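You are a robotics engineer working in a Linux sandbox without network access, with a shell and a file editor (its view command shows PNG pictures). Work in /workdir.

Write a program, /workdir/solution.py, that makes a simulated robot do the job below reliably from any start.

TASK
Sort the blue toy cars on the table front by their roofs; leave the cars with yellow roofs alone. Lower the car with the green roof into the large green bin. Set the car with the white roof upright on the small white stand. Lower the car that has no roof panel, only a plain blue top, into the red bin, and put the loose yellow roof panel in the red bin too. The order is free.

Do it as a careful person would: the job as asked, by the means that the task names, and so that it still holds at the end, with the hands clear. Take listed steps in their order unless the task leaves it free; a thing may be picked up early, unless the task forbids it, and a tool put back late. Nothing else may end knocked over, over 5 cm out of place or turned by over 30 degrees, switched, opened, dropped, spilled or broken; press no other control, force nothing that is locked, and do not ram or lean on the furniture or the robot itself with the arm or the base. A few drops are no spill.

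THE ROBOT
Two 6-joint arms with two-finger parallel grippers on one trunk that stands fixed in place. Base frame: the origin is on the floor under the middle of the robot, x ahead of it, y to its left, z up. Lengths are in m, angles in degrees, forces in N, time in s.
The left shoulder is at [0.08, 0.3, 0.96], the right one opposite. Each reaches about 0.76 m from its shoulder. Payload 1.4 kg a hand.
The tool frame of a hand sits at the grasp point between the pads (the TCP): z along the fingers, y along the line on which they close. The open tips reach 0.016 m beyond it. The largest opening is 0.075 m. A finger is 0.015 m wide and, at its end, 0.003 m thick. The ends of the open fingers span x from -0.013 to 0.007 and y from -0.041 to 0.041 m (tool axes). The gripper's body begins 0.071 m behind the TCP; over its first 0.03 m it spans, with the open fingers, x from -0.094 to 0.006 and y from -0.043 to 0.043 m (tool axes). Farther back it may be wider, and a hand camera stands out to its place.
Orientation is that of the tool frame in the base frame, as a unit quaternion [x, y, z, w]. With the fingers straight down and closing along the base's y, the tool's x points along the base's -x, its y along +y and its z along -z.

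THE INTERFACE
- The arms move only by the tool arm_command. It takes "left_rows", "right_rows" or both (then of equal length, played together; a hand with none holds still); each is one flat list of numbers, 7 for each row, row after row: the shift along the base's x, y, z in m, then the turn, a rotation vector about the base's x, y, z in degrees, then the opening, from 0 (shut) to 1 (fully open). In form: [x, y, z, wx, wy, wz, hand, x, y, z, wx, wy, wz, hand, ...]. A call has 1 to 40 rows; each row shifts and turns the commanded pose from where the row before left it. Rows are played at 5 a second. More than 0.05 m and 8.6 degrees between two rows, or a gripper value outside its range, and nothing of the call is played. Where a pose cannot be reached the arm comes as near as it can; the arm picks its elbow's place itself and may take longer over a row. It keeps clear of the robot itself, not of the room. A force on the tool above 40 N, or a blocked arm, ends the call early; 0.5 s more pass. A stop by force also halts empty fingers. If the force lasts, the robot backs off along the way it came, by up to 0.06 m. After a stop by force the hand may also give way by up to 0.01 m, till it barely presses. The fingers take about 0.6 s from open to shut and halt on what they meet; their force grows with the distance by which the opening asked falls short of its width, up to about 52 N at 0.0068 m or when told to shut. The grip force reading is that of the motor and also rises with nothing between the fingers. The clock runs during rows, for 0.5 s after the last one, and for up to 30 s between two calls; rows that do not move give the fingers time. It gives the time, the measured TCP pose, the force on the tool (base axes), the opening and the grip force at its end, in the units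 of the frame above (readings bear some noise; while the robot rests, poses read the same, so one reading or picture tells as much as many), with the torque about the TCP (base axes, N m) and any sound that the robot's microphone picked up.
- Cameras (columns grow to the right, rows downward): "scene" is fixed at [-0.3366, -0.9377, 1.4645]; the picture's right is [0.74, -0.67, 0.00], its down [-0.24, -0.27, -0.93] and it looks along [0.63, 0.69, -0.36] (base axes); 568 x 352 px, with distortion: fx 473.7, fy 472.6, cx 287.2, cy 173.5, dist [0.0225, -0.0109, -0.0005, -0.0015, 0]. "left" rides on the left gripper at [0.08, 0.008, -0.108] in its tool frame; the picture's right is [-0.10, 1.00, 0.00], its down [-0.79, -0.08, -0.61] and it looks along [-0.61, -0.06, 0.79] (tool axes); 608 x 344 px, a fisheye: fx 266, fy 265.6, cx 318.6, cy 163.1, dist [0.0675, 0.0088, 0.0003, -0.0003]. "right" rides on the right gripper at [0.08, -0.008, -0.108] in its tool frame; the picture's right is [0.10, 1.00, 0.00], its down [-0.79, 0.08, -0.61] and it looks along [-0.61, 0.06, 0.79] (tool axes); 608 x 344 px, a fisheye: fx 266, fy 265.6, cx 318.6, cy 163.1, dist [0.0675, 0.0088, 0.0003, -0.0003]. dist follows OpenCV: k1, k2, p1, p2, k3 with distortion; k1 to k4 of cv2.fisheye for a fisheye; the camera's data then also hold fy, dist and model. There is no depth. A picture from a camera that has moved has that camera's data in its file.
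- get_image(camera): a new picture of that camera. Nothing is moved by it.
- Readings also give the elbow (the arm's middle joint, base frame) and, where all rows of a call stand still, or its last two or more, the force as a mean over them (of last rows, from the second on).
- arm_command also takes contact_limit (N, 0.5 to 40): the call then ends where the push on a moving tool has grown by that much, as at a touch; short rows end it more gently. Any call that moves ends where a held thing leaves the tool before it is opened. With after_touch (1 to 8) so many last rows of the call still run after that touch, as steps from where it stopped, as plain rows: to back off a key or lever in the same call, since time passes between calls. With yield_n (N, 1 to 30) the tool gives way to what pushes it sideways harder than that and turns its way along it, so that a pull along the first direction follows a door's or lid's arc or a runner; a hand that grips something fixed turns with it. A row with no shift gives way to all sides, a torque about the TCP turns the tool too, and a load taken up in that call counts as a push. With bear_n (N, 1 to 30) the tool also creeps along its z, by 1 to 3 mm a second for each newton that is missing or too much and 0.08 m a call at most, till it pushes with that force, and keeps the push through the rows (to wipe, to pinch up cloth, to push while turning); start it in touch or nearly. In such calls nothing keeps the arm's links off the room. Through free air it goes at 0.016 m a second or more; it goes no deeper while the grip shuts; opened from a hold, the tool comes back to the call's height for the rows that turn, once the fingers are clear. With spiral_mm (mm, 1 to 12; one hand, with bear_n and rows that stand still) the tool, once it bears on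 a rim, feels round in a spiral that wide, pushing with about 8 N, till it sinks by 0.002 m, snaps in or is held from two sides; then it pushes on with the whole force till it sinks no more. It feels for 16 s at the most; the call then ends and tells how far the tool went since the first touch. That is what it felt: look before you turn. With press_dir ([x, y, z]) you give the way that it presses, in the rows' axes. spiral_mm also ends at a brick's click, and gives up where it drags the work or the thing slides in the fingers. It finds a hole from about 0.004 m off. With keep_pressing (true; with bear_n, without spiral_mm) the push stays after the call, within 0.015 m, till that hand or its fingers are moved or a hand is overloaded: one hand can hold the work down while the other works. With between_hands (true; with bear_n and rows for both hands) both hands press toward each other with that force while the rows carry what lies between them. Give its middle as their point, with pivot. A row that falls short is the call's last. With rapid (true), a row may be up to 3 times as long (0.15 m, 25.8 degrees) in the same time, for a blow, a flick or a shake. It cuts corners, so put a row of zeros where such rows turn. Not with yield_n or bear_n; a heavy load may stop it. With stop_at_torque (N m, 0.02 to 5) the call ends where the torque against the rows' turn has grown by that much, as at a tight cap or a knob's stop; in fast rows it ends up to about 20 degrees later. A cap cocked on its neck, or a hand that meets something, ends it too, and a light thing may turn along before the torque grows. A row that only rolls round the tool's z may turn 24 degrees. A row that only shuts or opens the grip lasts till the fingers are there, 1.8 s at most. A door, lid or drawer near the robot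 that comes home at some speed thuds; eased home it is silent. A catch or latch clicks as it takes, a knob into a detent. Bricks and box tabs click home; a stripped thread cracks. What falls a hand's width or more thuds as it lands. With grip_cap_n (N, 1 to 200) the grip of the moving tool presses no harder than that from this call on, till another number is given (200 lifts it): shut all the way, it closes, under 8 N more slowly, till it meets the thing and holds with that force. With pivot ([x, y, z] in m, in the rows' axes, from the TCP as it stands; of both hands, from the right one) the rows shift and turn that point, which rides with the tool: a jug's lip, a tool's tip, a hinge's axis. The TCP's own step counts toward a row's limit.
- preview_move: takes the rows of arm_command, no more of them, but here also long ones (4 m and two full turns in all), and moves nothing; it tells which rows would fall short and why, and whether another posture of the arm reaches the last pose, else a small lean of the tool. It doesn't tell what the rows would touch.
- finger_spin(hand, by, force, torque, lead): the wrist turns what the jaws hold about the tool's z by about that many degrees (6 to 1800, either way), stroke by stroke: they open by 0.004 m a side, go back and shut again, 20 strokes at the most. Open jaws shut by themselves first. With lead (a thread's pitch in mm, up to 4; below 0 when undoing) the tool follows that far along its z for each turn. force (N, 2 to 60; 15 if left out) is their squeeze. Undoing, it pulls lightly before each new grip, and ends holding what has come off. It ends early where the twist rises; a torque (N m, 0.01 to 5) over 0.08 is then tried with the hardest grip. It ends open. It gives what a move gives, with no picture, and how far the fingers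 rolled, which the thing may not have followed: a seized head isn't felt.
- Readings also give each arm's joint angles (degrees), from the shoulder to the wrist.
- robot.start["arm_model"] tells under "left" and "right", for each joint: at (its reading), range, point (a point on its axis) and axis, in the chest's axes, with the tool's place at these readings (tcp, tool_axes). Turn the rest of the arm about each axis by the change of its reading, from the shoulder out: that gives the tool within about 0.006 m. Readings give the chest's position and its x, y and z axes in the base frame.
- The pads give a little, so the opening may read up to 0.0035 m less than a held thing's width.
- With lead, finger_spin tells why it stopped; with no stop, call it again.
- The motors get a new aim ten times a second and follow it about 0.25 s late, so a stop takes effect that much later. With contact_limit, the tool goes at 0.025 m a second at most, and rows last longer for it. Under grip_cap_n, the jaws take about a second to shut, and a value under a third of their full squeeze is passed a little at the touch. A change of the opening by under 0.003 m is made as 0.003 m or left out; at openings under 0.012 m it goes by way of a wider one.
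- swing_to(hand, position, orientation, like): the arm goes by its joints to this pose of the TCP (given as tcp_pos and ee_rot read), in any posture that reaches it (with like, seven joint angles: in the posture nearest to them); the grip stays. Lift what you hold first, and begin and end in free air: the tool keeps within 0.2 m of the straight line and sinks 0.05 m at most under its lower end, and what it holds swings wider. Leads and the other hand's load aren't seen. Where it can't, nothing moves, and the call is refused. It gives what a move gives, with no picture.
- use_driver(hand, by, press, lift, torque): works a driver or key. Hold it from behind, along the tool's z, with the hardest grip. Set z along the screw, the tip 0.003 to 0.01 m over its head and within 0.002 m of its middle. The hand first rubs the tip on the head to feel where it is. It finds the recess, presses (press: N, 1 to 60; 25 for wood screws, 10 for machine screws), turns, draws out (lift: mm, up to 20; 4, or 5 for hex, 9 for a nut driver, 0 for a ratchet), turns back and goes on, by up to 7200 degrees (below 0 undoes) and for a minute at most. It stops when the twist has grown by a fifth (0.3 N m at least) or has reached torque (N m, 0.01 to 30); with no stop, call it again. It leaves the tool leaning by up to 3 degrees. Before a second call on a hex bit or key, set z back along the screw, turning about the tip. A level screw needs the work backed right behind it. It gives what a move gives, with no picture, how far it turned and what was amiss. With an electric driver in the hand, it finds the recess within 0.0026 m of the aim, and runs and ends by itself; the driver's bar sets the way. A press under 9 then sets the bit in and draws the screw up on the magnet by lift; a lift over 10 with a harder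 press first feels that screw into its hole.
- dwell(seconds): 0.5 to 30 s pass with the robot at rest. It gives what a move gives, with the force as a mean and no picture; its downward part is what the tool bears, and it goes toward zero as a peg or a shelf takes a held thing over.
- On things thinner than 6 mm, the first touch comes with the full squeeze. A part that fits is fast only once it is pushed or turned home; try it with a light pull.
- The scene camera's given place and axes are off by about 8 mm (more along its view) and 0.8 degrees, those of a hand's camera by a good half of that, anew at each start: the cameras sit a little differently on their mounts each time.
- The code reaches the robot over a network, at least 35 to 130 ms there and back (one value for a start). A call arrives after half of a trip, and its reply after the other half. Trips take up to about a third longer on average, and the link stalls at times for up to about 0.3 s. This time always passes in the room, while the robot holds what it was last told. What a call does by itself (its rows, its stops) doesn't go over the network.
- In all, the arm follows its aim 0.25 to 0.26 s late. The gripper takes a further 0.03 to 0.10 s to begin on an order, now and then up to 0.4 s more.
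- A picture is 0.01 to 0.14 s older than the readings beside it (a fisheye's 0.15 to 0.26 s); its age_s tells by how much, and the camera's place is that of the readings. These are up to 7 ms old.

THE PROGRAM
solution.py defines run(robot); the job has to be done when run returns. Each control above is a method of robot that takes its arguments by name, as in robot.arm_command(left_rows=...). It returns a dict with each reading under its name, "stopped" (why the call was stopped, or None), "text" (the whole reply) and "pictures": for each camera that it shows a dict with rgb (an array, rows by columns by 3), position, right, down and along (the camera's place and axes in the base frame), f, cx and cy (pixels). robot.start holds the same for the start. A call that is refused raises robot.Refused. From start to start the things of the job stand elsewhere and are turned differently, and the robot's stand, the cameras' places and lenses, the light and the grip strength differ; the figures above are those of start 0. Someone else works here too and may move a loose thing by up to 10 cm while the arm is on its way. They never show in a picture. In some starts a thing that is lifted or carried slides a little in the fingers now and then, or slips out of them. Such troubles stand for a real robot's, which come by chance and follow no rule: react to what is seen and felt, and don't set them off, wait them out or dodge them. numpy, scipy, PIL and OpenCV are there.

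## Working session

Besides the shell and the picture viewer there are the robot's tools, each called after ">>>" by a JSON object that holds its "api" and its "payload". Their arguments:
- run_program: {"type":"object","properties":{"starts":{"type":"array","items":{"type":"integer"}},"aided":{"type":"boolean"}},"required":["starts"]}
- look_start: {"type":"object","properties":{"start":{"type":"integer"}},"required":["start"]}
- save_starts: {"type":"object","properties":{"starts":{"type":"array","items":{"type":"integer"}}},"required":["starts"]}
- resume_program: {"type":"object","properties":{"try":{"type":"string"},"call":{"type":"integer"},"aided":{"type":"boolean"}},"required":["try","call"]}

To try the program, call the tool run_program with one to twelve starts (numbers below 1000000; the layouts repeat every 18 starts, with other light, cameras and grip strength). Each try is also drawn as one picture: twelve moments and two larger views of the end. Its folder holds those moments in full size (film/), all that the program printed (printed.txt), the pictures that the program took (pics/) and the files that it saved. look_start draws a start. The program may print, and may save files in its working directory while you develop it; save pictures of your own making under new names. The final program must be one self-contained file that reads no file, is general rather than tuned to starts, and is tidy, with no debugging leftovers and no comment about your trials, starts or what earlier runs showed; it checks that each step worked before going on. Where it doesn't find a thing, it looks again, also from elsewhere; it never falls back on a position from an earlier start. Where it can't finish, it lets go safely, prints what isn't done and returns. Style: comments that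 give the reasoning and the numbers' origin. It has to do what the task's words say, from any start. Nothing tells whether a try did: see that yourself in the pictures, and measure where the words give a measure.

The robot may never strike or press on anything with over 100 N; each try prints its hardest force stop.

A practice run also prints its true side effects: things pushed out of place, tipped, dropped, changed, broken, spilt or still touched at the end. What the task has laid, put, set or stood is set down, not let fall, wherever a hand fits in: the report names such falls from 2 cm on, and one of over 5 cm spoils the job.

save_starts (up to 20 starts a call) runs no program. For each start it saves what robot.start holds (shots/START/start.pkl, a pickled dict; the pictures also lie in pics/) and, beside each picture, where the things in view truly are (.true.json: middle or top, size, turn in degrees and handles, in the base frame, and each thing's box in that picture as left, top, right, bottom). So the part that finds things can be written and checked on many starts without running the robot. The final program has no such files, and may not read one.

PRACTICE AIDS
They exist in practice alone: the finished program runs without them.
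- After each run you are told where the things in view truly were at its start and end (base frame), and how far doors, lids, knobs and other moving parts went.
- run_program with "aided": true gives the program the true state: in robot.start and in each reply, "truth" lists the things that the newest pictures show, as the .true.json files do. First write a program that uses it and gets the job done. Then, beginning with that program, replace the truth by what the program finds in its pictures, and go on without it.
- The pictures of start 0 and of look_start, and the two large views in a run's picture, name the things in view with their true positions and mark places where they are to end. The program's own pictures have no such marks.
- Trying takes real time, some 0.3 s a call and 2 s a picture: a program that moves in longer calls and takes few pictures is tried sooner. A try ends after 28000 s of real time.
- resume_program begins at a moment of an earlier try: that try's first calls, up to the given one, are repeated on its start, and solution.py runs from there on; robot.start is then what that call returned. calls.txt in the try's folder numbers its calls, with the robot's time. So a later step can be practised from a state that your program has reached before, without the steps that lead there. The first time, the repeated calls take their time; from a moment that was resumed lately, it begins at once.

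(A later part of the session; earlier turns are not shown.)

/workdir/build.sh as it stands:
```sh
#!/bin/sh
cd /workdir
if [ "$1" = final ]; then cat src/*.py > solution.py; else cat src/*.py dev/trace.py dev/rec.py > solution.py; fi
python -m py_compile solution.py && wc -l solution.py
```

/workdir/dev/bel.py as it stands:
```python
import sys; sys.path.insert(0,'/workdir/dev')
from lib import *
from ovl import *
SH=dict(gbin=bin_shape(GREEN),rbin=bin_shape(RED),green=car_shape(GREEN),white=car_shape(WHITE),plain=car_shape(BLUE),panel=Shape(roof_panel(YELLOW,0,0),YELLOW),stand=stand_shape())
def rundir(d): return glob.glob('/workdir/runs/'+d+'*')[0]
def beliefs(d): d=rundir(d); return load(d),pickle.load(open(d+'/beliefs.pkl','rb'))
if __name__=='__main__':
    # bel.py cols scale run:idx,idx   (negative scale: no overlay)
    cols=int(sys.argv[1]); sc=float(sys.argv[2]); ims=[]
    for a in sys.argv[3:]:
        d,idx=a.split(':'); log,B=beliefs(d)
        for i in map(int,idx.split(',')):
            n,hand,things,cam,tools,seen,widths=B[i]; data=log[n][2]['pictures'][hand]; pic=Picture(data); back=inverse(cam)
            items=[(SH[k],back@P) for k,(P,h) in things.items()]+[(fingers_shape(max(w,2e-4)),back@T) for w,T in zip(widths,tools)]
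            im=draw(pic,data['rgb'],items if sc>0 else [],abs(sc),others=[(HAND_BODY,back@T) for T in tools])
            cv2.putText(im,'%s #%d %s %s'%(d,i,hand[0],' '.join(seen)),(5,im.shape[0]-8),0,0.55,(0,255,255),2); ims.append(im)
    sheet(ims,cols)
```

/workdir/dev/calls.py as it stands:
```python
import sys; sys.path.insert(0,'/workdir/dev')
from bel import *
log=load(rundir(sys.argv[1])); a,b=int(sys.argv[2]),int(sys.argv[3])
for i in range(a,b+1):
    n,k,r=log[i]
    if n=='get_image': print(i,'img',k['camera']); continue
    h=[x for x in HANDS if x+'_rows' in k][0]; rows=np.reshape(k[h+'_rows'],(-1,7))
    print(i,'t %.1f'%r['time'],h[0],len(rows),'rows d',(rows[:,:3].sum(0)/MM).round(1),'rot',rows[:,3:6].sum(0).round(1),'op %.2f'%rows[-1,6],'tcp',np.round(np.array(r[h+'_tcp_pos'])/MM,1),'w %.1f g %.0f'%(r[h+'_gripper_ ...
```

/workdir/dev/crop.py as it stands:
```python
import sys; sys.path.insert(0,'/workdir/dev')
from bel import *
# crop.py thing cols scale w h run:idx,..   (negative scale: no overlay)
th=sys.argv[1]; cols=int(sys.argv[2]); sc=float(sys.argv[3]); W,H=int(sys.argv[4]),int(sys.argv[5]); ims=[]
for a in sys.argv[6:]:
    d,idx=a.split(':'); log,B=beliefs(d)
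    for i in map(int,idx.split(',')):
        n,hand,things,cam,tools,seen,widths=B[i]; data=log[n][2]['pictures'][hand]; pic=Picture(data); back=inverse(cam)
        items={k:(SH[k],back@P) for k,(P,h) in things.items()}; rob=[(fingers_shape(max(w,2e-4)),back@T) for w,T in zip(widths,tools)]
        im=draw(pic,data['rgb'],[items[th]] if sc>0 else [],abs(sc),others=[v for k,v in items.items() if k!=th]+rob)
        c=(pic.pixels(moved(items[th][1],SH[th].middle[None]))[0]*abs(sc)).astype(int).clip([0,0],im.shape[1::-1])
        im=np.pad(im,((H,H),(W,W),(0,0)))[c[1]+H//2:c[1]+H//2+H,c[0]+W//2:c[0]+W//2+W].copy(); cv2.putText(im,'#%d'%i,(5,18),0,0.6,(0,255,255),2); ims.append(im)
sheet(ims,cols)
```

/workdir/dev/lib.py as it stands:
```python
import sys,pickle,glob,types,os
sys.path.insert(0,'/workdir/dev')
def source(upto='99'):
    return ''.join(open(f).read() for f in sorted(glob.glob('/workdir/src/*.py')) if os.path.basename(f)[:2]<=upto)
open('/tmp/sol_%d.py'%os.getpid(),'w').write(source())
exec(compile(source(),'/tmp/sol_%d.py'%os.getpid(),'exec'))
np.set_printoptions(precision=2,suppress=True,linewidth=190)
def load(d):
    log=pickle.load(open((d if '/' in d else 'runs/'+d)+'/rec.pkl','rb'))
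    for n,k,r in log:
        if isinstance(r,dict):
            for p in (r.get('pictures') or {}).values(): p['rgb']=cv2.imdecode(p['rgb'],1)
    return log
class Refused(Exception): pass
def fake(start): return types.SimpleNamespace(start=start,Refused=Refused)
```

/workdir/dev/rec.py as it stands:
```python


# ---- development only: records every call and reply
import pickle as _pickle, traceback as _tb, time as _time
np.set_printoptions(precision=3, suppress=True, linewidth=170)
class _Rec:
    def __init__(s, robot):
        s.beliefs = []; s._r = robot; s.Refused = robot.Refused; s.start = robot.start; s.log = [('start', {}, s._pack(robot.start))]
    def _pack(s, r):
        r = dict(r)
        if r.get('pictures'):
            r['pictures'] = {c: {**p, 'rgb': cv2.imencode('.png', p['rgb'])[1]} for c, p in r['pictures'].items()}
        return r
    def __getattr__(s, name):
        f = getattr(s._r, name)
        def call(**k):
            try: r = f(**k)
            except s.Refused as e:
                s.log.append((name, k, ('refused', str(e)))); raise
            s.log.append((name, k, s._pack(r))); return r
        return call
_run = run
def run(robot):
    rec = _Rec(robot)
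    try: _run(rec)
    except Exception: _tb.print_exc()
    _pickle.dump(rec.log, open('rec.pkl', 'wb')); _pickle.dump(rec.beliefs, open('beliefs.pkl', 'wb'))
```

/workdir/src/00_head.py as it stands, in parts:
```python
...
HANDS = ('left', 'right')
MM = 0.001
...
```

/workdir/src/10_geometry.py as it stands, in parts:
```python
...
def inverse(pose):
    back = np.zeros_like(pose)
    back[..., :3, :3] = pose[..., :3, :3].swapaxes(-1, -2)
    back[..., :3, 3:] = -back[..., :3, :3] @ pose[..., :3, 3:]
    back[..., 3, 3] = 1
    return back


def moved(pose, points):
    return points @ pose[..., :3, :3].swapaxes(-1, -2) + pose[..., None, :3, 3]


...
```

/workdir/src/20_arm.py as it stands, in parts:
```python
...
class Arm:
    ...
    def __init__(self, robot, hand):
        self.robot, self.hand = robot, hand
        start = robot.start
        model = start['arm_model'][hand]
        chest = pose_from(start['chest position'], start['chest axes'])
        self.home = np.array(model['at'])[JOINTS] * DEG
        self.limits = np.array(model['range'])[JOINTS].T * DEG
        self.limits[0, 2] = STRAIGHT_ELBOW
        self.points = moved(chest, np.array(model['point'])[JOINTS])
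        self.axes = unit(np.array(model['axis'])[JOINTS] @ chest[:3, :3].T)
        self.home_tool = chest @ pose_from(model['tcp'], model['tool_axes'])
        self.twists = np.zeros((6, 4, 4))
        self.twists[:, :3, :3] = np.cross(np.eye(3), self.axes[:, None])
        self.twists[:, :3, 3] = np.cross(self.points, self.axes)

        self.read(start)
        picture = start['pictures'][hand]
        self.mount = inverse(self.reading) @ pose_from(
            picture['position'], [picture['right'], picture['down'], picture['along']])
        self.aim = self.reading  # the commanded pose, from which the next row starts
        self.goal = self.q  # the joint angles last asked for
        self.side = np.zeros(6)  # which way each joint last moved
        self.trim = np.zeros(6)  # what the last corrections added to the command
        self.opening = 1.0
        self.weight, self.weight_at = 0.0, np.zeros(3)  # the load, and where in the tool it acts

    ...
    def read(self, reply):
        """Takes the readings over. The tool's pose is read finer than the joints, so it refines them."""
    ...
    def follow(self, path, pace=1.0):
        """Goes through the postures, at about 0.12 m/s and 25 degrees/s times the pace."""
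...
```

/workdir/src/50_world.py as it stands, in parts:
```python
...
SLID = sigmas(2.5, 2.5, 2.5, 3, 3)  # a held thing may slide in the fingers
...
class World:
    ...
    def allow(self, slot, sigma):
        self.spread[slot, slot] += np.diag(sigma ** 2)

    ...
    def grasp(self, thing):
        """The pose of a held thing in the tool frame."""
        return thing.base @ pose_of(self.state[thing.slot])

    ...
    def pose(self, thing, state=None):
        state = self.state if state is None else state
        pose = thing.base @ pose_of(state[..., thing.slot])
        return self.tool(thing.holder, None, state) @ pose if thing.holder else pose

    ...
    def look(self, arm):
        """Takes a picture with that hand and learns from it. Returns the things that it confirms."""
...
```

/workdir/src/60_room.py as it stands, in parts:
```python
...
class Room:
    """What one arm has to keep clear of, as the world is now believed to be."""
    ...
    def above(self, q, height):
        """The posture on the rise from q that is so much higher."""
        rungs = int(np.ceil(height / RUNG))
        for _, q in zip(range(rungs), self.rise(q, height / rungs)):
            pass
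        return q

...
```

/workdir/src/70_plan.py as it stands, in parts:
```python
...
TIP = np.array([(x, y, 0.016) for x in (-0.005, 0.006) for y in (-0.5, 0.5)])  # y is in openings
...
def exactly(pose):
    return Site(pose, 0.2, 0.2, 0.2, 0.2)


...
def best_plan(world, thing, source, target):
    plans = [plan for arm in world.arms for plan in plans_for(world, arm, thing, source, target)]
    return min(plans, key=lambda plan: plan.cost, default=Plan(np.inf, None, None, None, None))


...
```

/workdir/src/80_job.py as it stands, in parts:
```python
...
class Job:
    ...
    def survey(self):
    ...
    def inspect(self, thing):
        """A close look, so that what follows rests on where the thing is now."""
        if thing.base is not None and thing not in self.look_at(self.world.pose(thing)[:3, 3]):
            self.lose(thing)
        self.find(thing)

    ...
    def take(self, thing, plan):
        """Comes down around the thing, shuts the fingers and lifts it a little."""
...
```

View /workdir/v/a.png

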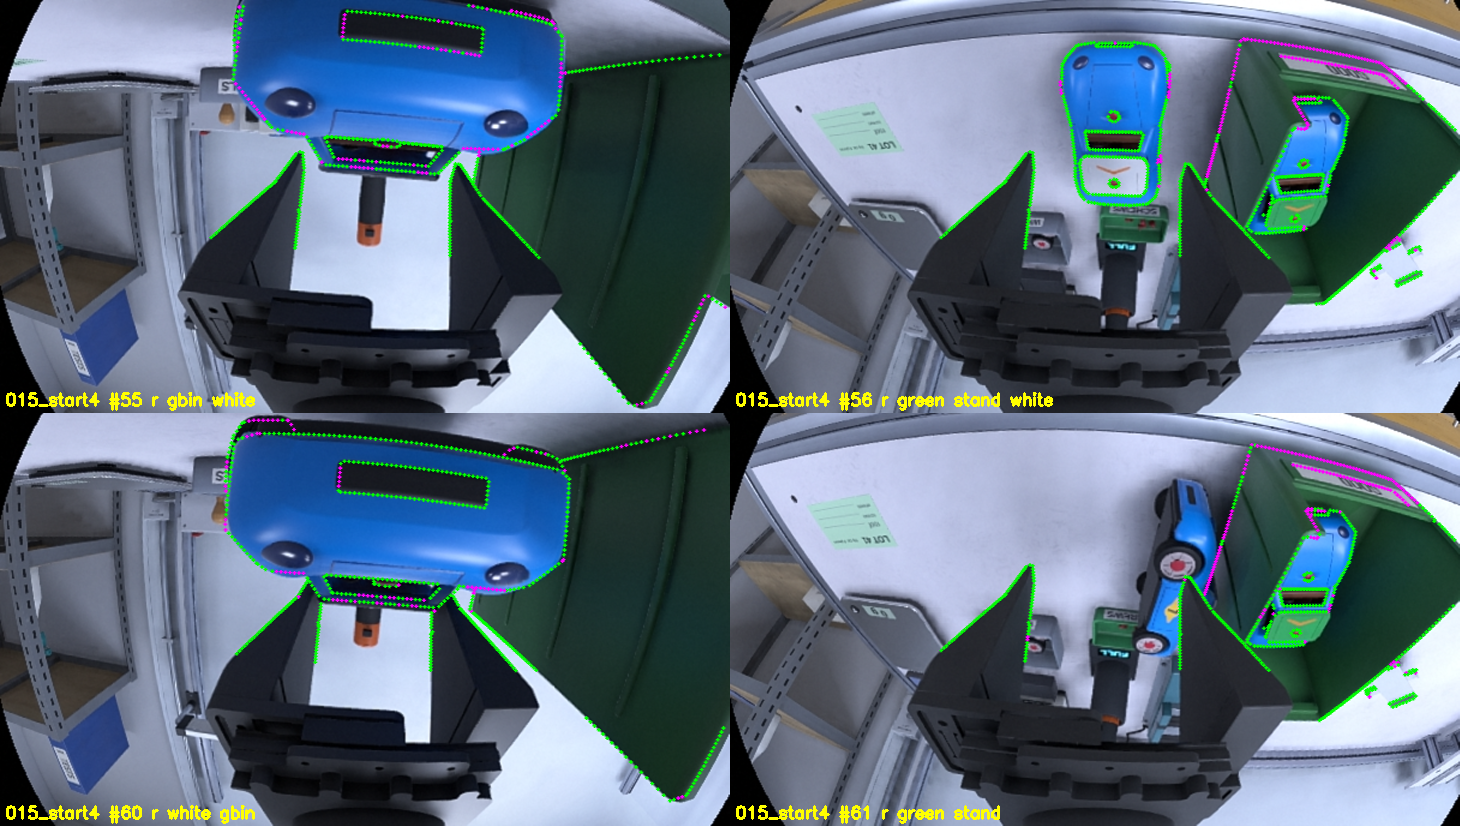

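```bash
cd /workdir && export OMP_NUM_THREADS=1 && cat > dev/inhand.py <<'E'
import sys; sys.path.insert(0,'/workdir/dev')
from bel import *
for d in sys.argv[1:]:
    B=pickle.load(open(d+'/beliefs.pkl','rb')); print(d); cur=None
    for i,(n,hand,things,cam,tools,seen,widths) in enumerate(B):
        held=[(k,P) for k,(P,h) in things.items() if h==hand]
        if not any(h for P,h in things.values()):
            if cur: print(); cur=None
            continue
        if not held: continue
        k,P=held[0]; j=HANDS.index(hand); L=inverse(P)@tools[j]; w=widths[j]
        tips=moved(L,TIP*[1,w,1]); lean=np.degrees(np.arccos(-L[2,2]))
        if cur is None: cur=1; print('  #%d %s'%(i,k),end='')
        print(' |%s x%.0f z%.1f l%.0f w%.1f'%('' if k in seen else '??',tips.mean(0)[0]/MM,tips[:,2].min()/MM,lean,w/MM),end='')
    if cur: print()
E
python dev/inhand.py runs/014_start* runs/015_start{2,4,5,6,7,8,9}
```

```text
runs/014_start0
  #12 green | x-17 z47.1 l20 w55.9 | x-17 z46.9 l20 w55.9 | x-17 z46.9 l20 w55.9 | x-17 z46.8 l20 w55.9
  #22 plain | x-14 z47.2 l32 w50.5 | x-14 z47.1 l32 w50.5 | x-14 z47.2 l32 w50.5 | x-14 z47.2 l32 w50.5 | x-14 z47.2 l32 w50.5
  #32 panel | x0 z0.3 l14 w43.8 | x-0 z-0.5 l15 w43.8 | x-0 z-0.8 l15 w43.8 | x-0 z-1.0 l15 w43.8
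  #43 plain | x-13 z49.2 l32 w50.5 | x-14 z49.0 l32 w50.5 | x-14 z48.7 l32 w50.5 | x-14 z48.7 l32 w50.5
  #54 white | x-13 z47.1 l66 w55.7 | x-13 z47.1 l66 w55.7 | x-13 z47.2 l66 w55.7 | x-13 z47.1 l66 w55.7 | x-13 z47.1 l66 w55.7
runs/014_start14
  #12 green | x-16 z48.0 l26 w55.7 | x-16 z47.7 l25 w55.7 | x-16 z47.8 l26 w55.7 | x-16 z47.8 l26 w55.7
  #22 plain | x-16 z49.3 l30 w50.7 | x-16 z50.7 l30 w50.4 | x-16 z51.5 l31 w50.4 | x-16 z52.0 l31 w50.4
  #31 panel | x0 z0.8 l18 w43.7 | x0 z0.0 l18 w43.7 | x0 z-0.3 l18 w43.7 |?? x0 z-0.3 l18 w43.7
  #42 plain | x-14 z49.2 l35 w50.7 | x-13 z48.0 l34 w50.7 | x-13 z47.7 l33 w50.7 | x-13 z47.6 l33 w50.7
  #52 white | x-17 z47.9 l30 w55.7 | x-17 z47.9 l30 w55.7 | x-17 z47.9 l30 w55.7 | x-17 z48.0 l30 w55.7
  #60 white | x-16 z57.4 l63 w46.2 | x-16 z57.9 l63 w46.2 | x-16 z58.1 l63 w46.2 | x-16 z58.1 l63 w46.2 | x-16 z58.2 l63 w46.2 | x-17 z58.2 l63 w46.2
runs/014_start3
  #12 green | x-16 z47.9 l30 w55.6 | x-16 z47.8 l30 w55.7 | x-16 z48.0 l30 w55.7 | x-16 z47.8 l30 w55.7
  #22 plain | x-14 z47.8 l29 w50.7 | x-15 z47.6 l29 w50.7 | x-15 z47.5 l29 w50.7 | x-15 z47.5 l29 w50.7
  #31 panel | x0 z-0.7 l16 w43.8 | x0 z-1.1 l16 w43.8 | x0 z-1.3 l17 w43.8 | x0 z-1.6 l17 w43.8
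  #42 plain | x-17 z47.5 l31 w50.7 | x-17 z47.4 l31 w50.7 | x-18 z47.3 l31 w50.7 | x-18 z47.1 l30 w50.7
  #53 white | x-13 z48.0 l68 w55.7 | x-13 z48.0 l68 w55.7 | x-13 z48.2 l68 w55.7 | x-13 z48.4 l68 w55.7 | x-13 z48.2 l68 w55.6 | x-13 z48.2 l68 w55.6 | x-13 z48.2 l68 w55.6
runs/015_start2
  #12 green | x-15 z48.7 l21 w55.6 | x-15 z48.4 l21 w55.6 | x-15 z48.3 l21 w55.6 | x-15 z48.2 l21 w55.6
  #22 plain | x-15 z49.3 l35 w50.4 | x-15 z49.3 l36 w50.4 | x-15 z49.3 l36 w50.4 | x-15 z49.3 l36 w50.4 | x-15 z49.3 l35 w50.4
  #32 panel | x0 z-1.1 l17 w43.6 | x0 z-1.7 l17 w43.6 | x0 z-1.9 l17 w43.6 | x0 z-2.1 l17 w43.6
  #43 plain | x-15 z47.4 l38 w50.4 | x-16 z47.4 l38 w50.4 | x-16 z47.2 l38 w50.4 | x-16 z47.2 l38 w50.4
  #54 white | x-13 z47.8 l66 w55.6 | x-13 z47.8 l66 w55.6 | x-13 z47.7 l66 w55.6 | x-13 z47.5 l66 w55.6 | x-13 z47.3 l66 w55.6 | x-13 z47.3 l66 w55.6 | x-13 z47.4 l66 w55.6 | x-13 z47.5 l66 w55.6 | x-13 z47.4 l66 w55.6
runs/015_start4
  #12 green | x-19 z52.2 l29 w55.9 | x-19 z52.0 l29 w55.9 | x-19 z51.9 l29 w55.9 | x-19 z51.8 l29 w55.9
  #22 plain | x-16 z49.0 l26 w50.5 | x-16 z49.1 l27 w50.5 | x-16 z49.1 l27 w50.5 | x-16 z49.2 l26 w50.5
  #32 panel | x0 z-0.9 l11 w43.7 | x0 z-1.3 l11 w43.7 | x0 z-1.4 l11 w43.7 | x-0 z-1.4 l11 w43.7
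  #45 plain | x-15 z52.1 l28 w50.5 | x-14 z53.5 l31 w50.5 | x-15 z56.7 l33 w50.5 | x-16 z59.8 l29 w50.2
  #60 white | x-14 z48.7 l67 w55.5
runs/015_start5
  #12 green | x-19 z49.6 l38 w55.7 | x-19 z49.5 l38 w55.7 | x-18 z49.7 l39 w55.7 | x-18 z49.8 l39 w55.7
  #22 plain | x-14 z53.0 l28 w50.4 | x-13 z54.2 l31 w50.4 | x-14 z54.3 l31 w50.4 | x-14 z54.5 l32 w50.4
  #31 panel | x-0 z0.6 l18 w43.7 | x-0 z0.2 l18 w43.7 | x-0 z0.1 l18 w43.7 | x-0 z-0.1 l18 w43.7
  #43 plain | x-12 z48.2 l31 w50.7 | x-12 z48.1 l31 w50.7 | x-12 z47.6 l31 w50.7 | x-12 z47.5 l31 w50.7
  #54 white | x-11 z49.2 l68 w55.4 | x-11 z49.2 l68 w55.4 | x-12 z49.1 l68 w55.4 | x-12 z48.1 l67 w55.4
runs/015_start6
  #12 green | x-19 z49.5 l22 w55.6 | x-19 z49.3 l22 w55.6 | x-19 z49.2 l22 w55.6 | x-19 z49.1 l22 w55.6
  #22 plain | x-16 z48.0 l26 w50.6 | x-16 z47.9 l26 w50.6 | x-16 z47.9 l26 w50.6 | x-16 z48.1 l27 w50.6
  #31 panel | x-0 z-1.1 l2 w43.9 | x-0 z-1.7 l2 w43.9 | x-0 z-2.1 l2 w43.9 | x-0 z-2.2 l3 w43.9
  #43 plain | x-13 z47.9 l23 w50.6 | x-12 z47.7 l23 w50.6 | x-13 z47.5 l23 w50.6 |?? x-13 z47.4 l23 w50.6
  #123 white | x-13 z49.2 l60 w55.4 | x-13 z49.5 l60 w55.4 | x-12 z49.6 l60 w55.4 | x-12 z49.6 l60 w55.4 | x-12 z49.6 l60 w55.4
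runs/015_start7
  #12 green | x-16 z48.6 l28 w55.8 | x-16 z48.5 l29 w55.8 | x-16 z48.8 l29 w55.8 | x-16 z48.6 l29 w55.8
  #22 plain | x-14 z47.5 l32 w50.7 | x-13 z47.6 l32 w50.7 | x-13 z47.7 l32 w50.7 | x-13 z47.8 l32 w50.7
  #31 panel | x-0 z-1.0 l17 w43.9 | x-0 z-1.5 l17 w43.9 | x-0 z-1.6 l18 w43.9 | x-0 z-1.7 l18 w43.9
  #55 plain | x-12 z50.4 l19 w50.7 | x-11 z52.6 l21 w50.3 | x-11 z52.9 l21 w50.3 | x-11 z53.0 l21 w50.3
  #66 white | x-12 z52.0 l70 w55.4 | x-12 z52.1 l70 w55.4 | x-12 z52.3 l70 w55.4 | x-12 z52.1 l70 w55.4 | x-13 z51.5 l69 w55.4 | x-13 z51.5 l70 w55.4
runs/015_start8
  #12 green | x-17 z47.5 l20 w55.6 | x-17 z47.3 l21 w55.6 | x-17 z47.4 l20 w55.6 | x-17 z47.2 l20 w55.6
  #25 panel | x0 z-0.1 l15 w43.7 | x0 z-0.8 l15 w43.7 | x0 z-1.0 l16 w43.7 | x0 z-1.1 l16 w43.7
  #36 plain | x-13 z52.2 l10 w50.6 | x-14 z51.5 l9 w50.6 | x-13 z51.7 l9 w50.6 | x-13 z52.2 l10 w50.6
  #47 white | x-15 z52.4 l64 w55.2 | x-15 z52.6 l64 w55.2 | x-15 z52.5 l64 w55.2 | x-15 z52.5 l64 w55.2 | x-15 z52.5 l64 w55.2 | x-15 z51.8 l65 w55.2
runs/015_start9
  #12 green | x-19 z47.4 l15 w55.8 | x-20 z47.4 l15 w55.8 | x-19 z47.2 l15 w55.8 | x-19 z47.1 l15 w55.8
  #22 plain | x-15 z48.3 l26 w50.7 | x-15 z48.4 l25 w50.7 | x-15 z48.3 l26 w50.7 | x-15 z48.5 l26 w50.7
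  #31 panel | x0 z-0.1 l13 w43.8 | x-0 z-0.6 l13 w43.8 | x-0 z-0.8 l13 w43.8 | x-0 z-0.9 l13 w43.8
  #43 plain | x-14 z53.2 l30 w50.4 | x-14 z53.0 l30 w50.4 |?? x-13 z53.0 l30 w50.4 | x-13 z53.2 l32 w50.4 | x-14 z53.5 l32 w50.4
  #53 plain | x-13 z49.5 l10 w50.4 | x-12 z49.8 l9 w50.4 | x-12 z52.4 l15 w50.4 | x-12 z52.4 l15 w50.4 | x-11 z52.8 l14 w50.4
  #67 white | x-17 z51.9 l65 w55.5 | x-17 z52.0 l65 w55.5 | x-17 z52.1 l65 w55.5 | x-17 z52.0 l65 w55.5 | x-17 z51.8 l66 w55.5
```

```bash
cd /workdir && sed -n '153,157p;170,176p' runs/015_start4/calls.txt | cut -c1-200; cat runs/015_start4/printed.txt | head; cat > /tmp/t1.py <<'E'
def run(robot):
    for i in range(16):
        r=robot.arm_command(right_rows=[0,0,0.01,0,0,0,0])
        print(i,round(r['time'],1),r['right_tcp_pos'],r['right_gripper_width'],r['right_gripper_force'],r['stopped'])
        robot.get_image(camera='right')
        if r['stopped']: break
E
cp /tmp/t1.py solution.py
```

```text
153 256.2 s get_image
154 257.8 s arm_command
155 259.7 s arm_command
156 261.4 s arm_command
157 263.4 s arm_command
170 294.1 s arm_command
171 295.7 s arm_command
172 297.1 s arm_command
173 297.2 s get_image
174 300.6 s arm_command
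175 302.4 s arm_command
176 304.2 s arm_command
the right arm was stopped: stopped in row 4 (right hand): the held thing left the tool; the commanded pose is now the measured one
the right arm was stopped: stopped in row 10 (right hand): the held thing left the tool; the commanded pose is now the measured one
the car with the white roof was not found
the car with the white roof was not found
not done: ['the car with the white roof']
```

>>> {"api": "resume_program", "payload": {"try": "015_start4", "call": 173, "aided": true}}

```text
start 4: the program ran to its end; ended at 305 s after 18 calls; force stops 0; side effects: car tipped; car was dropped, not set down; picture: runs/016_start4/film.png
truly, at the start (base frame, m): toy car middle [0.475, -0.095, 0.885], turned -90.0 degrees; good parts bin middle [0.505, -0.25, 0.912], turned -90.0 degrees; toy car middle [0.475, -0.42, 0.885], turned -90.0 degrees; car stand top [0.687, 0.042, 0.888], turned -35.0 degrees; toy car middle [0.481, 0.142, 0.885], turned 5.0 degrees; reject bin middle [0.474, 0.431, 0.912], turned 1.0 degrees; car roof middle [0.488, 0.06, 0.853], turned -90.0 degrees; rear right wheel middle [0.44, 0.189, 0.867], turned to 0.4 degrees (shut 0.0, open 360.0); front left wheel middle [0.426, -0.457, 0.867], turned to 0.0 degrees (shut 0.0, open 360.0); car roof middle [0.492, -0.42, 0.911], turned -90.0 degrees; front right wheel middle [0.449, 0.089, 0.867], turned to 0.4 degrees (shut 0.0, open 360.0); rear left wheel middle [0.526, -0.457, 0.867], turned to 0.0 degrees (shut 0.0, open 360.0); car roof middle [0.532, 0.611, 0.933], turned -90.0 degrees; toy car middle [0.519, 0.612, 0.904], turned -90.0 degrees; rear left wheel middle [0.572, 0.574, 0.894], turned to 0.1 degrees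 (shut 0.0, open 360.0); front left wheel middle [0.426, -0.132, 0.867], turned to 0.0 degrees (shut 0.0, open 360.0)
truly, at the end (base frame, m): toy car middle [0.512, -0.245, 0.889], turned -80.0 degrees; good parts bin middle [0.505, -0.25, 0.912], turned -90.0 degrees; toy car middle [0.454, -0.57, 0.88], turned 78.0 degrees; car stand top [0.687, 0.042, 0.888], turned -35.0 degrees; toy car middle [0.483, 0.417, 0.889], turned 9.0 degrees; reject bin middle [0.475, 0.431, 0.912], turned 1.0 degrees; car roof middle [0.471, 0.433, 0.857], turned 91.0 degrees; rear left wheel middle [0.501, -0.542, 0.916], turned to -5.7 degrees (shut 0.0, open 360.0); front left wheel middle [0.41, -0.523, 0.878], turned to 57.3 degrees (shut 0.0, open 360.0); car roof middle [0.53, -0.242, 0.915], turned -80.0 degrees; spare screw middle [0.62, -0.376, 0.858], turned 10.0 degrees; rear right wheel middle [0.486, -0.614, 0.916], turned to -116.4 degrees (shut 0.0, open 360.0); spare screw middle [0.63, -0.406, 0.858], turned -130.0 degrees; direction switch middle [0.716, -0.415, 1.039], slid to -0.005 (shut -0.005, open 0.005); spare screw middle [0.63, -0.388, 0.859], turned -55.0 degrees; parts tray middle [0.632, -0.4, 0.862], turned -92.0 degrees
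truly, parts that move: rear right wheel turns from 0 (shut) to 360 (open) degrees: 0.4 at the start, -116.4 to 23.6 on the way, -116.4 at the end; front left wheel turns from 0 (shut) to 360 (open) degrees: 0 at the start, 0 to 0 on the way, 0 at the end; front right wheel turns from 0 (shut) to 360 (open) degrees: 0.4 at the start, -0.2 to 79.9 on the way, 26.2 at the end; rear left wheel turns from 0 (shut) to 360 (open) degrees: 0 at the start, 0 to 0 on the way, 0 at the end; rear left wheel turns from 0 (shut) to 360 (open) degrees: 0.1 at the start, 0.1 to 0.1 on the way, 0.1 at the end; front left wheel turns from 0 (shut) to 360 (open) degrees: 0 at the start, 0 to 0 on the way, 0 at the end; rear left wheel turns from 0 (shut) to 360 (open) degrees: 0 at the start, -5.7 to 0.1 on the way, -5.7 at the end; rear right wheel turns from 0 (shut) to 360 (open) degrees: 0.4 at the start, 0.4 to 0.7 on the way, 0.7 at the end
0 297.9 [0.4793, -0.4224, 0.9598] 0.0555 56.0 None
1 298.8 [0.4804, -0.4228, 0.9696] 0.0555 56.3 None
2 299.7 [0.48, -0.4228, 0.9797] 0.0555 55.8 None
3 300.5 [0.4805, -0.4224, 0.9893] 0.0555 56.1 None
4 301.4 [0.4804, -0.422, 0.9993] 0.0555 55.5 None
5 302.2 [0.4802, -0.4241, 1.0085] 0.0555 56.4 None
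6 303.1 [0.4809, -0.4223, 1.0184] 0.0555 56.4 None
7 304.0 [0.4815, -0.4239, 1.0288] 0.057 0.0 None
8 305.1 [0.4847, -0.4254, 1.0453] 0.0 38.4 stopped in row 1 (right hand): the held thing left the tool; the commanded pose is now the measured one
```

```bash
cd /workdir && ls runs/016_start4 runs/016_start4/pics | head -50; cat runs/016_start4/calls.txt | tail -8; python - <<'E'
import cv2,glob,numpy as np
F=sorted(glob.glob('/workdir/runs/016_start4/pics/*right.png'))[-4:]; print(F)
I=[cv2.imread(f) for f in F]
cv2.imwrite('/workdir/v/a.png',np.vstack([np.hstack(I[:2]),np.hstack(I[2:])]))
E
```

```text
runs/016_start4:
calls.txt
film
film.png
pics
printed.txt
solution.py

runs/016_start4/pics:
207_right.json
207_right.png
209_right.json
209_right.png
211_right.json
211_right.png
213_right.json
213_right.png
215_right.json
215_right.png
217_right.json
217_right.png
219_right.json
219_right.png
221_right.json
221_right.png
223_right.json
223_right.png
225_right.json
225_right.png
184 302.2 s arm_command
185 302.3 s get_image
186 303.1 s arm_command
187 303.2 s get_image
188 304.0 s arm_command
189 304.1 s get_image
190 305.1 s arm_command
191 305.2 s get_image
['/workdir/runs/016_start4/pics/219_right.png', '/workdir/runs/016_start4/pics/221_right.png', '/workdir/runs/016_start4/pics/223_right.png', '/workdir/runs/016_start4/pics/225_right.png']
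```

View /workdir/v/a.png

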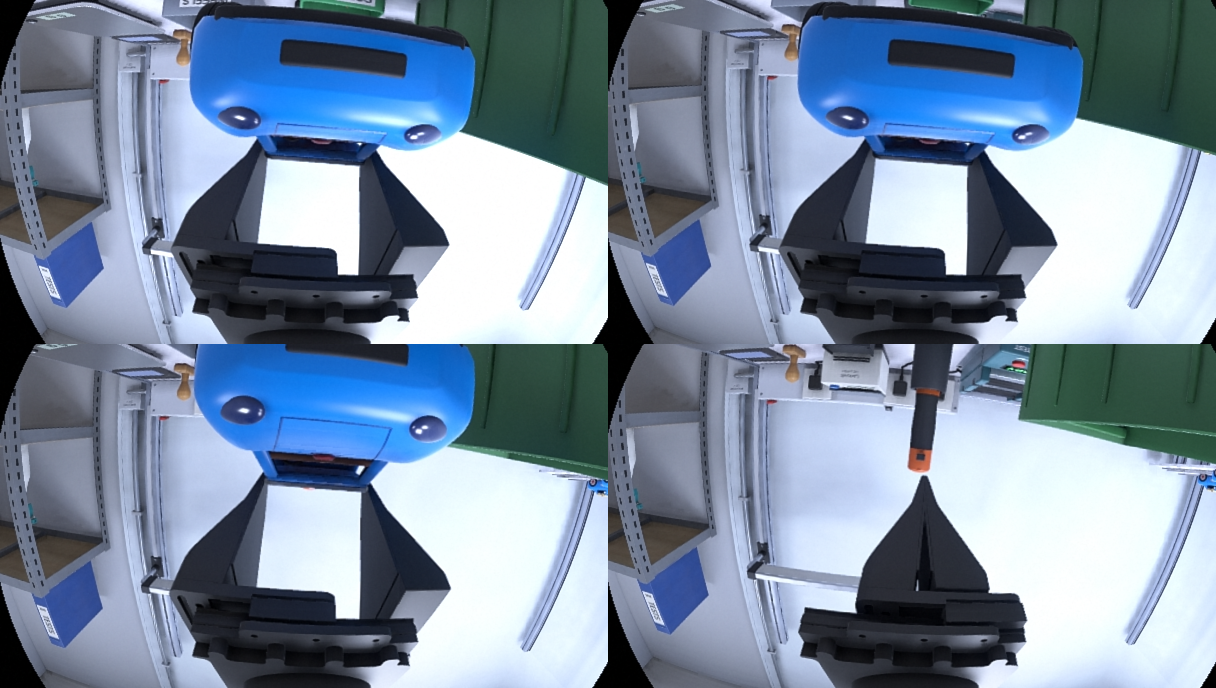

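```bash
cd /workdir && cat > solution.py <<'E'
def run(robot):
    r=robot.arm_command(right_rows=[0,0,0.02,0,0,0,0]*3+[0,0,0.008,0,0,0,0])
    for i in range(14):
        r=robot.arm_command(right_rows=[0,0,0.0015,0,0,0,0])
        print(i,round(r['time'],2),r['right_tcp_pos'],r['right_gripper_width'],r['right_gripper_force'],r['stopped'])
        if r['right_gripper_force']<50 or abs(r['right_gripper_width']-0.0555)>0.0002:
            for k in range(8):
                p=robot.get_image(camera='right'); print(p.get('time'),[(t['name'],t['centre'],t.get('tilt')) for t in p['truth'] if t['name']=='toy car' and t['centre'][1]<-0.35])
            r=robot.dwell(seconds=0.5); print(r['right_gripper_width'],r['right_gripper_force'])
            break
E
```

```text
(no output)
```

>>> {"api": "resume_program", "payload": {"try": "015_start4", "call": 173, "aided": true}}

```text
start 4: the program ran to its end; ended at 306 s after 16 calls; force stops 0; side effects: car tipped; picture: runs/017_start4/film.png
truly, at the start (base frame, m): toy car middle [0.475, -0.095, 0.885], turned -90.0 degrees; good parts bin middle [0.505, -0.25, 0.912], turned -90.0 degrees; toy car middle [0.475, -0.42, 0.885], turned -90.0 degrees; car stand top [0.687, 0.042, 0.888], turned -35.0 degrees; toy car middle [0.481, 0.142, 0.885], turned 5.0 degrees; reject bin middle [0.474, 0.431, 0.912], turned 1.0 degrees; car roof middle [0.488, 0.06, 0.853], turned -90.0 degrees; rear right wheel middle [0.44, 0.189, 0.867], turned to 0.4 degrees (shut 0.0, open 360.0); front left wheel middle [0.426, -0.457, 0.867], turned to 0.0 degrees (shut 0.0, open 360.0); car roof middle [0.492, -0.42, 0.911], turned -90.0 degrees; front right wheel middle [0.449, 0.089, 0.867], turned to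 0.4 degrees (shut 0.0, open 360.0); rear left wheel middle [0.526, -0.457, 0.867], turned to 0.0 degrees (shut 0.0, open 360.0); car roof middle [0.532, 0.611, 0.933], turned -90.0 degrees; toy car middle [0.519, 0.612, 0.904], turned -90.0 degrees; rear left wheel middle [0.572, 0.574, 0.894], turned to 0.1 degrees (shut 0.0, open 360.0); front left wheel middle [0.426, -0.132, 0.867], turned to 0.0 degrees (shut 0.0, open 360.0)
truly, at the end (base frame, m): toy car middle [0.512, -0.241, 0.889], turned -81.0 degrees; good parts bin middle [0.505, -0.246, 0.912], turned -90.0 degrees; toy car middle [0.497, -0.353, 0.893], turned 89.0 degrees; car stand top [0.687, 0.042, 0.888], turned -35.0 degrees; toy car middle [0.483, 0.417, 0.889], turned 9.0 degrees; reject bin middle [0.475, 0.431, 0.912], turned 1.0 degrees; front left wheel middle [0.447, -0.367, 0.93], turned to 447.1 degrees (shut 0.0, open 360.0); rear left wheel middle [0.547, -0.375, 0.93], turned to -1.8 degrees (shut 0.0, open 360.0); car roof middle [0.517, -0.328, 0.893], turned 90.0 degrees; front right wheel middle [0.447, -0.367, 0.856], turned to 28.2 degrees (shut 0.0, open 360.0); rear right wheel middle [0.547, -0.375, 0.856], turned to -17.5 degrees (shut 0.0, open 360.0); car roof middle [0.529, -0.239, 0.915], turned -81.0 degrees; spare screw middle [0.62, -0.376, 0.858], turned 10.0 degrees; spare screw middle [0.63, -0.406, 0.858], turned -130.0 degrees; spare screw middle [0.63, -0.388, 0.859], turned -55.0 degrees; parts tray middle [0.632, -0.4, 0.862], turned -92.0 degrees
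truly, parts that move: rear right wheel turns from 0 (shut) to 360 (open) degrees: 0.4 at the start, -17.5 to 0.4 on the way, -17.5 at the end; front left wheel turns from 0 (shut) to 360 (open) degrees: 0 at the start, 0 to 0 on the way, 0 at the end; front right wheel turns from 0 (shut) to 360 (open) degrees: 0.4 at the start, 0.4 to 28.2 on the way, 28.2 at the end; rear left wheel turns from 0 (shut) to 360 (open) degrees: 0 at the start, 0 to 0 on the way, 0 at the end; rear left wheel turns from 0 (shut) to 360 (open) degrees: 0.1 at the start, 0.1 to 0.1 on the way, 0.1 at the end; front left wheel turns from 0 (shut) to 360 (open) degrees: 0 at the start, 0 to 0 on the way, 0 at the end; rear left wheel turns from 0 (shut) to 360 (open) degrees: -1.8 at the start, -1.8 to -1.8 on the way, -1.8 at the end; front left wheel turns from 0 (shut) to 360 (open) degrees: 15.3 at the start, 15.3 to 447.1 on the way, 447.1 at the end
0 299.3 [0.4804, -0.4228, 1.0171] 0.0555 56.6 None
1 300.1 [0.4801, -0.4229, 1.0194] 0.0555 55.9 None
2 300.9 [0.4806, -0.4231, 1.0207] 0.0555 55.8 None
3 301.7 [0.481, -0.4233, 1.0227] 0.0555 55.5 None
4 302.6 [0.4805, -0.4244, 1.0238] 0.0555 55.0 None
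5 304.5 [0.4856, -0.4252, 1.0419] 0.0 39.2 stopped in row 1 (right hand): the held thing left the tool; the commanded pose is now the measured one
None [('toy car', [0.497, -0.353, 0.893], 90)]
None [('toy car', [0.497, -0.353, 0.893], 90)]
None [('toy car', [0.497, -0.353, 0.893], 90)]
None [('toy car', [0.497, -0.353, 0.893], 90)]
None [('toy car', [0.497, -0.353, 0.893], 90)]
None [('toy car', [0.497, -0.353, 0.893], 90)]
None [('toy car', [0.497, -0.353, 0.893], 90)]
None [('toy car', [0.497, -0.353, 0.893], 90)]
0.0 39.0
```

```bash
cd /workdir && export OMP_NUM_THREADS=1 && python dev/calls.py 013_start14 28 33; python dev/calls.py 014_start14 36 41;  python dev/calls.py 015_start4 126 138 | cut -c1-150; sed -n 53,64p runs/015_start4/trace.txt; python dev/crop.py plain 4 1.3 390 400 015_start4:45,46,48,50 014_start14:22,23,24,25
```

```text
28 t 55.2 r 1 rows d [0.4 1.1 3.1] rot [ 0.2 -0.4  0. ] op 1.00 tcp [536.9 -45.2 964.8] w 75.0 g 0 F [-8. -6. -5.] 
29 img right
30 t 58.0 r 8 rows d [  0.9   1.4 -47.6] rot [-0.7  1.8 -0.1] op 1.00 tcp [537.  -43.  918.3] w 75.0 g 0 F [7. 4. 1.] 
31 img right
32 t 60.0 r 4 rows d [0. 0. 0.] rot [0. 0. 0.] op 0.00 tcp [536.3 -43.4 917.7] w 55.7 g 58 F [3. 1. 0.] 
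33 t 62.1 r 4 rows d [ 1.5  1.5 25. ] rot [ 0.1 -0.9  0. ] op 0.00 tcp [540.1 -40.9 949. ] w 0.0 g 42 F [5. 3. 2.] stopped in row 4 (right hand): the held 
36 img right
37 t 67.9 r 4 rows d [ 1.5 -2.8 -9.3] rot [ 0.1  0.2 -0.4] op 1.00 tcp [536.3 -46.  916.2] w 75.0 g 0 F [7. 5. 1.] 
38 t 69.5 r 4 rows d [0. 0. 0.] rot [ 0. -0.  0.] op 0.00 tcp [536.5 -46.7 916. ] w 55.7 g 58 F [-4. -1. -1.] 
39 t 71.4 r 6 rows d [ 2.8 -0.2 22. ] rot [ 0.4 -0.4 -0.1] op 0.00 tcp [537.8 -47.7 942.6] w 55.7 g 57 F [ 3.  1. -0.] 
40 img right
41 t 77.3 r 21 rows d [  22.8 -148.   124.8] rot [-24.2 -15.8 -10. ] op 0.00 tcp [ 561.9 -192.9 1058.7] w 55.7 g 58 F [4. 3. 0.] 
126 t 205.9 l 3 rows d [ -0.5  -0.4 -14.2] rot [0.3 0.5 0.4] op 1.00 tcp [457.2 -76.3 917.8] w 74.9 g 0 F [-0. -2.  1.] 
127 t 207.7 l 4 rows d [0. 0. 0.] rot [0. 0. 0.] op 0.00 tcp [461.9 -78.2 926.7] w 50.5 g 56 F [ 1. -2.  2.] 
128 t 209.3 l 5 rows d [ 8.8 -4.5 43.8] rot [-2.8 -3.4  0.5] op 0.00 tcp [464.  -78.  952.1] w 50.5 g 56 F [-5.  4. -3.] 
129 img left
130 t 218.2 l 38 rows d [  8.1 514.5 145. ] rot [ 36.9 -25.5 -70.2] op 0.00 tcp [ 473.9  435.  1090.8] w 50.5 g 56 F [ 1.  1. -0.] 
131 img left
132 img right
133 t 223.1 l 17 rows d [   6.3    3.4 -137.5] rot [-3.5 24.6 -0. ] op 0.00 tcp [478.5 438.9 964.5] w 50.5 g 56 F [-4. -3. -2.] 
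134 img left
135 img right
136 t 225.2 l 4 rows d [ -1.6   1.6 -20.7] rot [-1.8  0.   0.5] op 0.00 tcp [479.  438.6 946.5] w 50.2 g 54 F [4. 2. 2.] 
137 t 226.2 l 2 rows d [-4.1  1.9 -7.2] rot [0.4 1.8 0.5] op 0.00 tcp [478.7 439.1 941.7] w 50.2 g 55 F [3. 2. 1.] 
138 img left
  look#41 call 116 l tcp [0.377 0.407 1.034] w 55.9 rbin stand
TAKE plain
  look#42 call 119 l tcp [ 0.453 -0.071  0.958] w 74.9 gbin plain stand
  look#43 call 122 l tcp [ 0.457 -0.07   0.928] w 74.9 gbin plain stand
  look#44 call 125 l tcp [ 0.457 -0.068  0.927] w 74.9 gbin plain stand
  look#45 call 129 l tcp [ 0.464 -0.07   0.944] w 50.5 gbin plain stand
SET_DOWN plain
  look#46 call 131 l tcp [0.469 0.433 1.082] w 50.5 rbin plain
  look#47 call 132 r tcp [ 0.267 -0.3    1.125] w 67.6 gbin white green
  look#48 call 134 l tcp [0.473 0.435 0.961] w 50.5 rbin plain
  look#49 call 135 r tcp [ 0.267 -0.3    1.126] w 67.6 gbin white green
  look#50 call 138 l tcp [0.474 0.436 0.938] w 50.2 rbin plain
```

View /workdir/v/a.png

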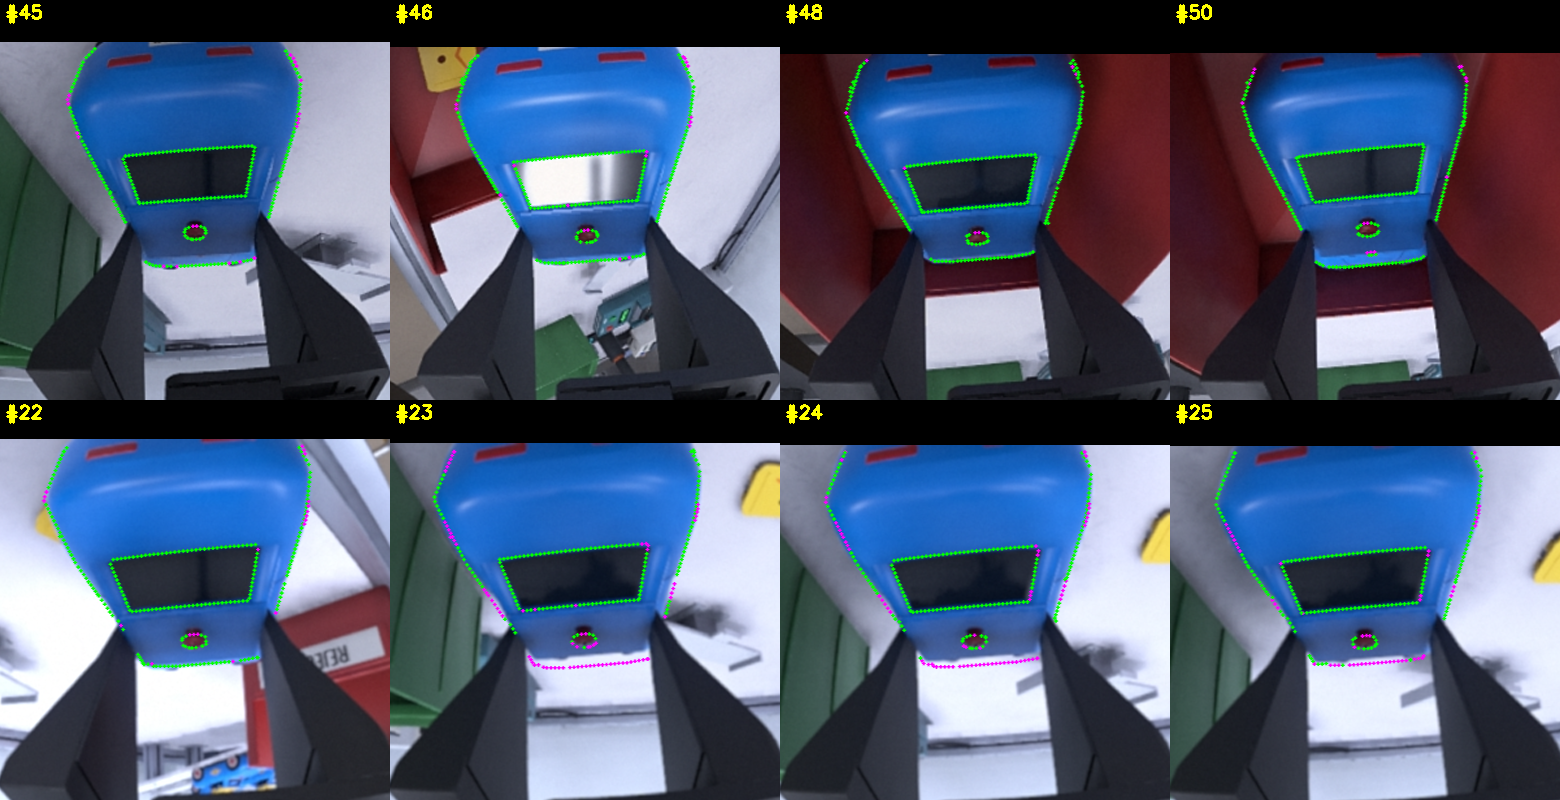

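```bash
cd /workdir && export OMP_NUM_THREADS=1 && cat > dev/mkres.py <<'E'
# mkres.py RUN [test file]: a dev build that can begin in the middle of that run
import sys,pickle,glob,subprocess
st=pickle.load(open(glob.glob('/workdir/runs/'+sys.argv[1]+'*')[0]+'/rec.pkl','rb'))[0][2]
subprocess.run('/workdir/build.sh',stdout=subprocess.DEVNULL)
s=open('/workdir/solution.py').read()
s=s.replace('''    rec = _Rec(robot)
''','''    class _R:
        def __getattr__(s,n): return getattr(robot,n)
    r=_R(); st=dict(robot.dwell(seconds=0.5)); st['arm_model']=%r
    st['pictures']={h:robot.get_image(camera=h)['pictures'][h] for h in HANDS}; r.start=st
    rec = _Rec(r)
'''%(st['arm_model'],))
if len(sys.argv)>2: s+=open(sys.argv[2]).read()
open('/workdir/solution.py','w').write(s)
E
cat > /tmp/t2.py <<'E'
def _test(job):
    w=job.world; job.survey(); car=w.white_car; job.inspect(car)
    plan=best_plan(w,car,exactly(w.pose(car)),exactly(w.pose(car)))
    job.take(car,plan); arm=plan.arm
    for i in range(14):
        arm.follow([Room(w,arm).above(arm.goal,0.015)],0.5); w.allow(car.slot,SLID); s=w.look(arm)
        L=inverse(w.grasp(car)); print(i,round(arm.reading[2,3],3),round(arm.width/MM,1),car in s,(moved(L,TIP*[1,arm.width,1])[:,2].min()/MM).round(1),np.degrees(np.arccos(-L[2,2])).round(1))
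Job.run=_test
E
python dev/mkres.py 015_start4 /tmp/t2.py
```

```text
(no output)
```

>>> {"api": "resume_program", "payload": {"try": "015_start4", "call": 165, "aided": true}}

```text
start 4: the program ran to its end; ended at 339 s after 44 calls; force stops 0; side effects: car was dropped, not set down; toy car was let fall 9 cm into its place; picture: runs/018_start4/film.png
truly, at the start (base frame, m): toy car middle [0.475, -0.095, 0.885], turned -90.0 degrees; good parts bin middle [0.505, -0.25, 0.912], turned -90.0 degrees; toy car middle [0.475, -0.42, 0.885], turned -90.0 degrees; car stand top [0.687, 0.042, 0.888], turned -35.0 degrees; toy car middle [0.481, 0.142, 0.885], turned 5.0 degrees; reject bin middle [0.474, 0.431, 0.912], turned 1.0 degrees; car roof middle [0.488, 0.06, 0.853], turned -90.0 degrees; rear right wheel middle [0.44, 0.189, 0.867], turned to 0.4 degrees (shut 0.0, open 360.0); front left wheel middle [0.426, -0.457, 0.867], turned to 0.0 degrees (shut 0.0, open 360.0); car roof middle [0.492, -0.42, 0.911], turned -90.0 degrees; front right wheel middle [0.449, 0.089, 0.867], turned to 0.4 degrees (shut 0.0, open 360.0); rear left wheel middle [0.526, -0.457, 0.867], turned to 0.0 degrees (shut 0.0, open 360.0); car roof middle [0.532, 0.611, 0.933], turned -90.0 degrees; toy car middle [0.519, 0.612, 0.904], turned -90.0 degrees; rear left wheel middle [0.572, 0.574, 0.894], turned to 0.1 degrees (shut 0.0, open 360.0); front left wheel middle [0.426, -0.132, 0.867], turned to 0.0 degrees (shut 0.0, open 360.0)
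truly, at the end (base frame, m): toy car middle [0.512, -0.245, 0.889], turned -80.0 degrees; good parts bin middle [0.505, -0.25, 0.912], turned -90.0 degrees; toy car middle [0.489, -0.427, 0.885], turned -91.0 degrees; car stand top [0.687, 0.042, 0.888], turned -35.0 degrees; toy car middle [0.483, 0.417, 0.889], turned 9.0 degrees; reject bin middle [0.475, 0.431, 0.912], turned 1.0 degrees; car roof middle [0.507, -0.428, 0.911], turned -91.0 degrees; roof screw middle [0.513, -0.428, 0.912], turned -91.0 degrees; bonnet screw middle [0.456, -0.427, 0.893], turned -91.0 degrees; front right wheel middle [0.441, -0.39, 0.867], turned to 173.4 degrees (shut 0.0, open 360.0); front left wheel middle [0.44, -0.464, 0.867], turned to 24.8 degrees (shut 0.0, open 360.0); rear left wheel middle [0.54, -0.465, 0.867], turned to -5.1 degrees (shut 0.0, open 360.0); car roof middle [0.53, -0.242, 0.915], turned -80.0 degrees; roof screw middle [0.536, -0.241, 0.916], turned -80.0 degrees; spare screw middle [0.62, -0.376, 0.858], turned 10.0 degrees; spare screw middle [0.63, -0.406, 0.858], turned -130.0 degrees
truly, parts that move: rear right wheel turns from 0 (shut) to 360 (open) degrees: 0.4 at the start, -6.9 to 23.6 on the way, 18.6 at the end; front left wheel turns from 0 (shut) to 360 (open) degrees: 0 at the start, 0 to 0 on the way, 0 at the end; front right wheel turns from 0 (shut) to 360 (open) degrees: 0.4 at the start, -0.2 to 173.4 on the way, 173.4 at the end; rear left wheel turns from 0 (shut) to 360 (open) degrees: 0 at the start, 0 to 0 on the way, 0 at the end; rear left wheel turns from 0 (shut) to 360 (open) degrees: 0.1 at the start, 0.1 to 0.1 on the way, 0.1 at the end; front left wheel turns from 0 (shut) to 360 (open) degrees: 0 at the start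, 0 to 0 on the way, 0 at the end; rear left wheel turns from 0 (shut) to 360 (open) degrees: 0 at the start, -5.1 to 19.4 on the way, -5.1 at the end; rear right wheel turns from 0 (shut) to 360 (open) degrees: 0.4 at the start, 0.4 to 0.7 on the way, 0.7 at the end
0 0.961 55.5 True 48.7 30.2
1 0.978 55.5 True 48.7 30.0
2 0.989 55.5 True 48.6 30.1
3 1.005 55.5 True 48.6 30.2
Traceback (most recent call last):
  File "solution.py", line 1608, in run
    try: _run(rec)
         ~~~~^^^^^
  File "solution.py", line 1552, in run
    Job(robot).run()
    ~~~~~~~~~~~~~~^^
  File "solution.py", line 1616, in _test
    arm.follow([Room(w,arm).above(arm.goal,0.015)],0.5); w.allow(car.slot,SLID); s=w.look(arm)
    ~~~~~~~~~~^^^^^^^^^^^^^^^^^^^^^^^^^^^^^^^^^^^^^^^^^
  File "solution.py", line 220, in follow
    self.play(aims + aims[-1:])
    ~~~~~~~~~^^^^^^^^^^^^^^^^^^
  File "solution.py", line 205, in play
    raise Trouble(f"the {self.hand} arm was stopped: {reply['stopped']}")
<run_path>.Trouble: the right arm was stopped: stopped in row 3 (right hand): the held thing left the tool; the commanded pose is now the measured one
```

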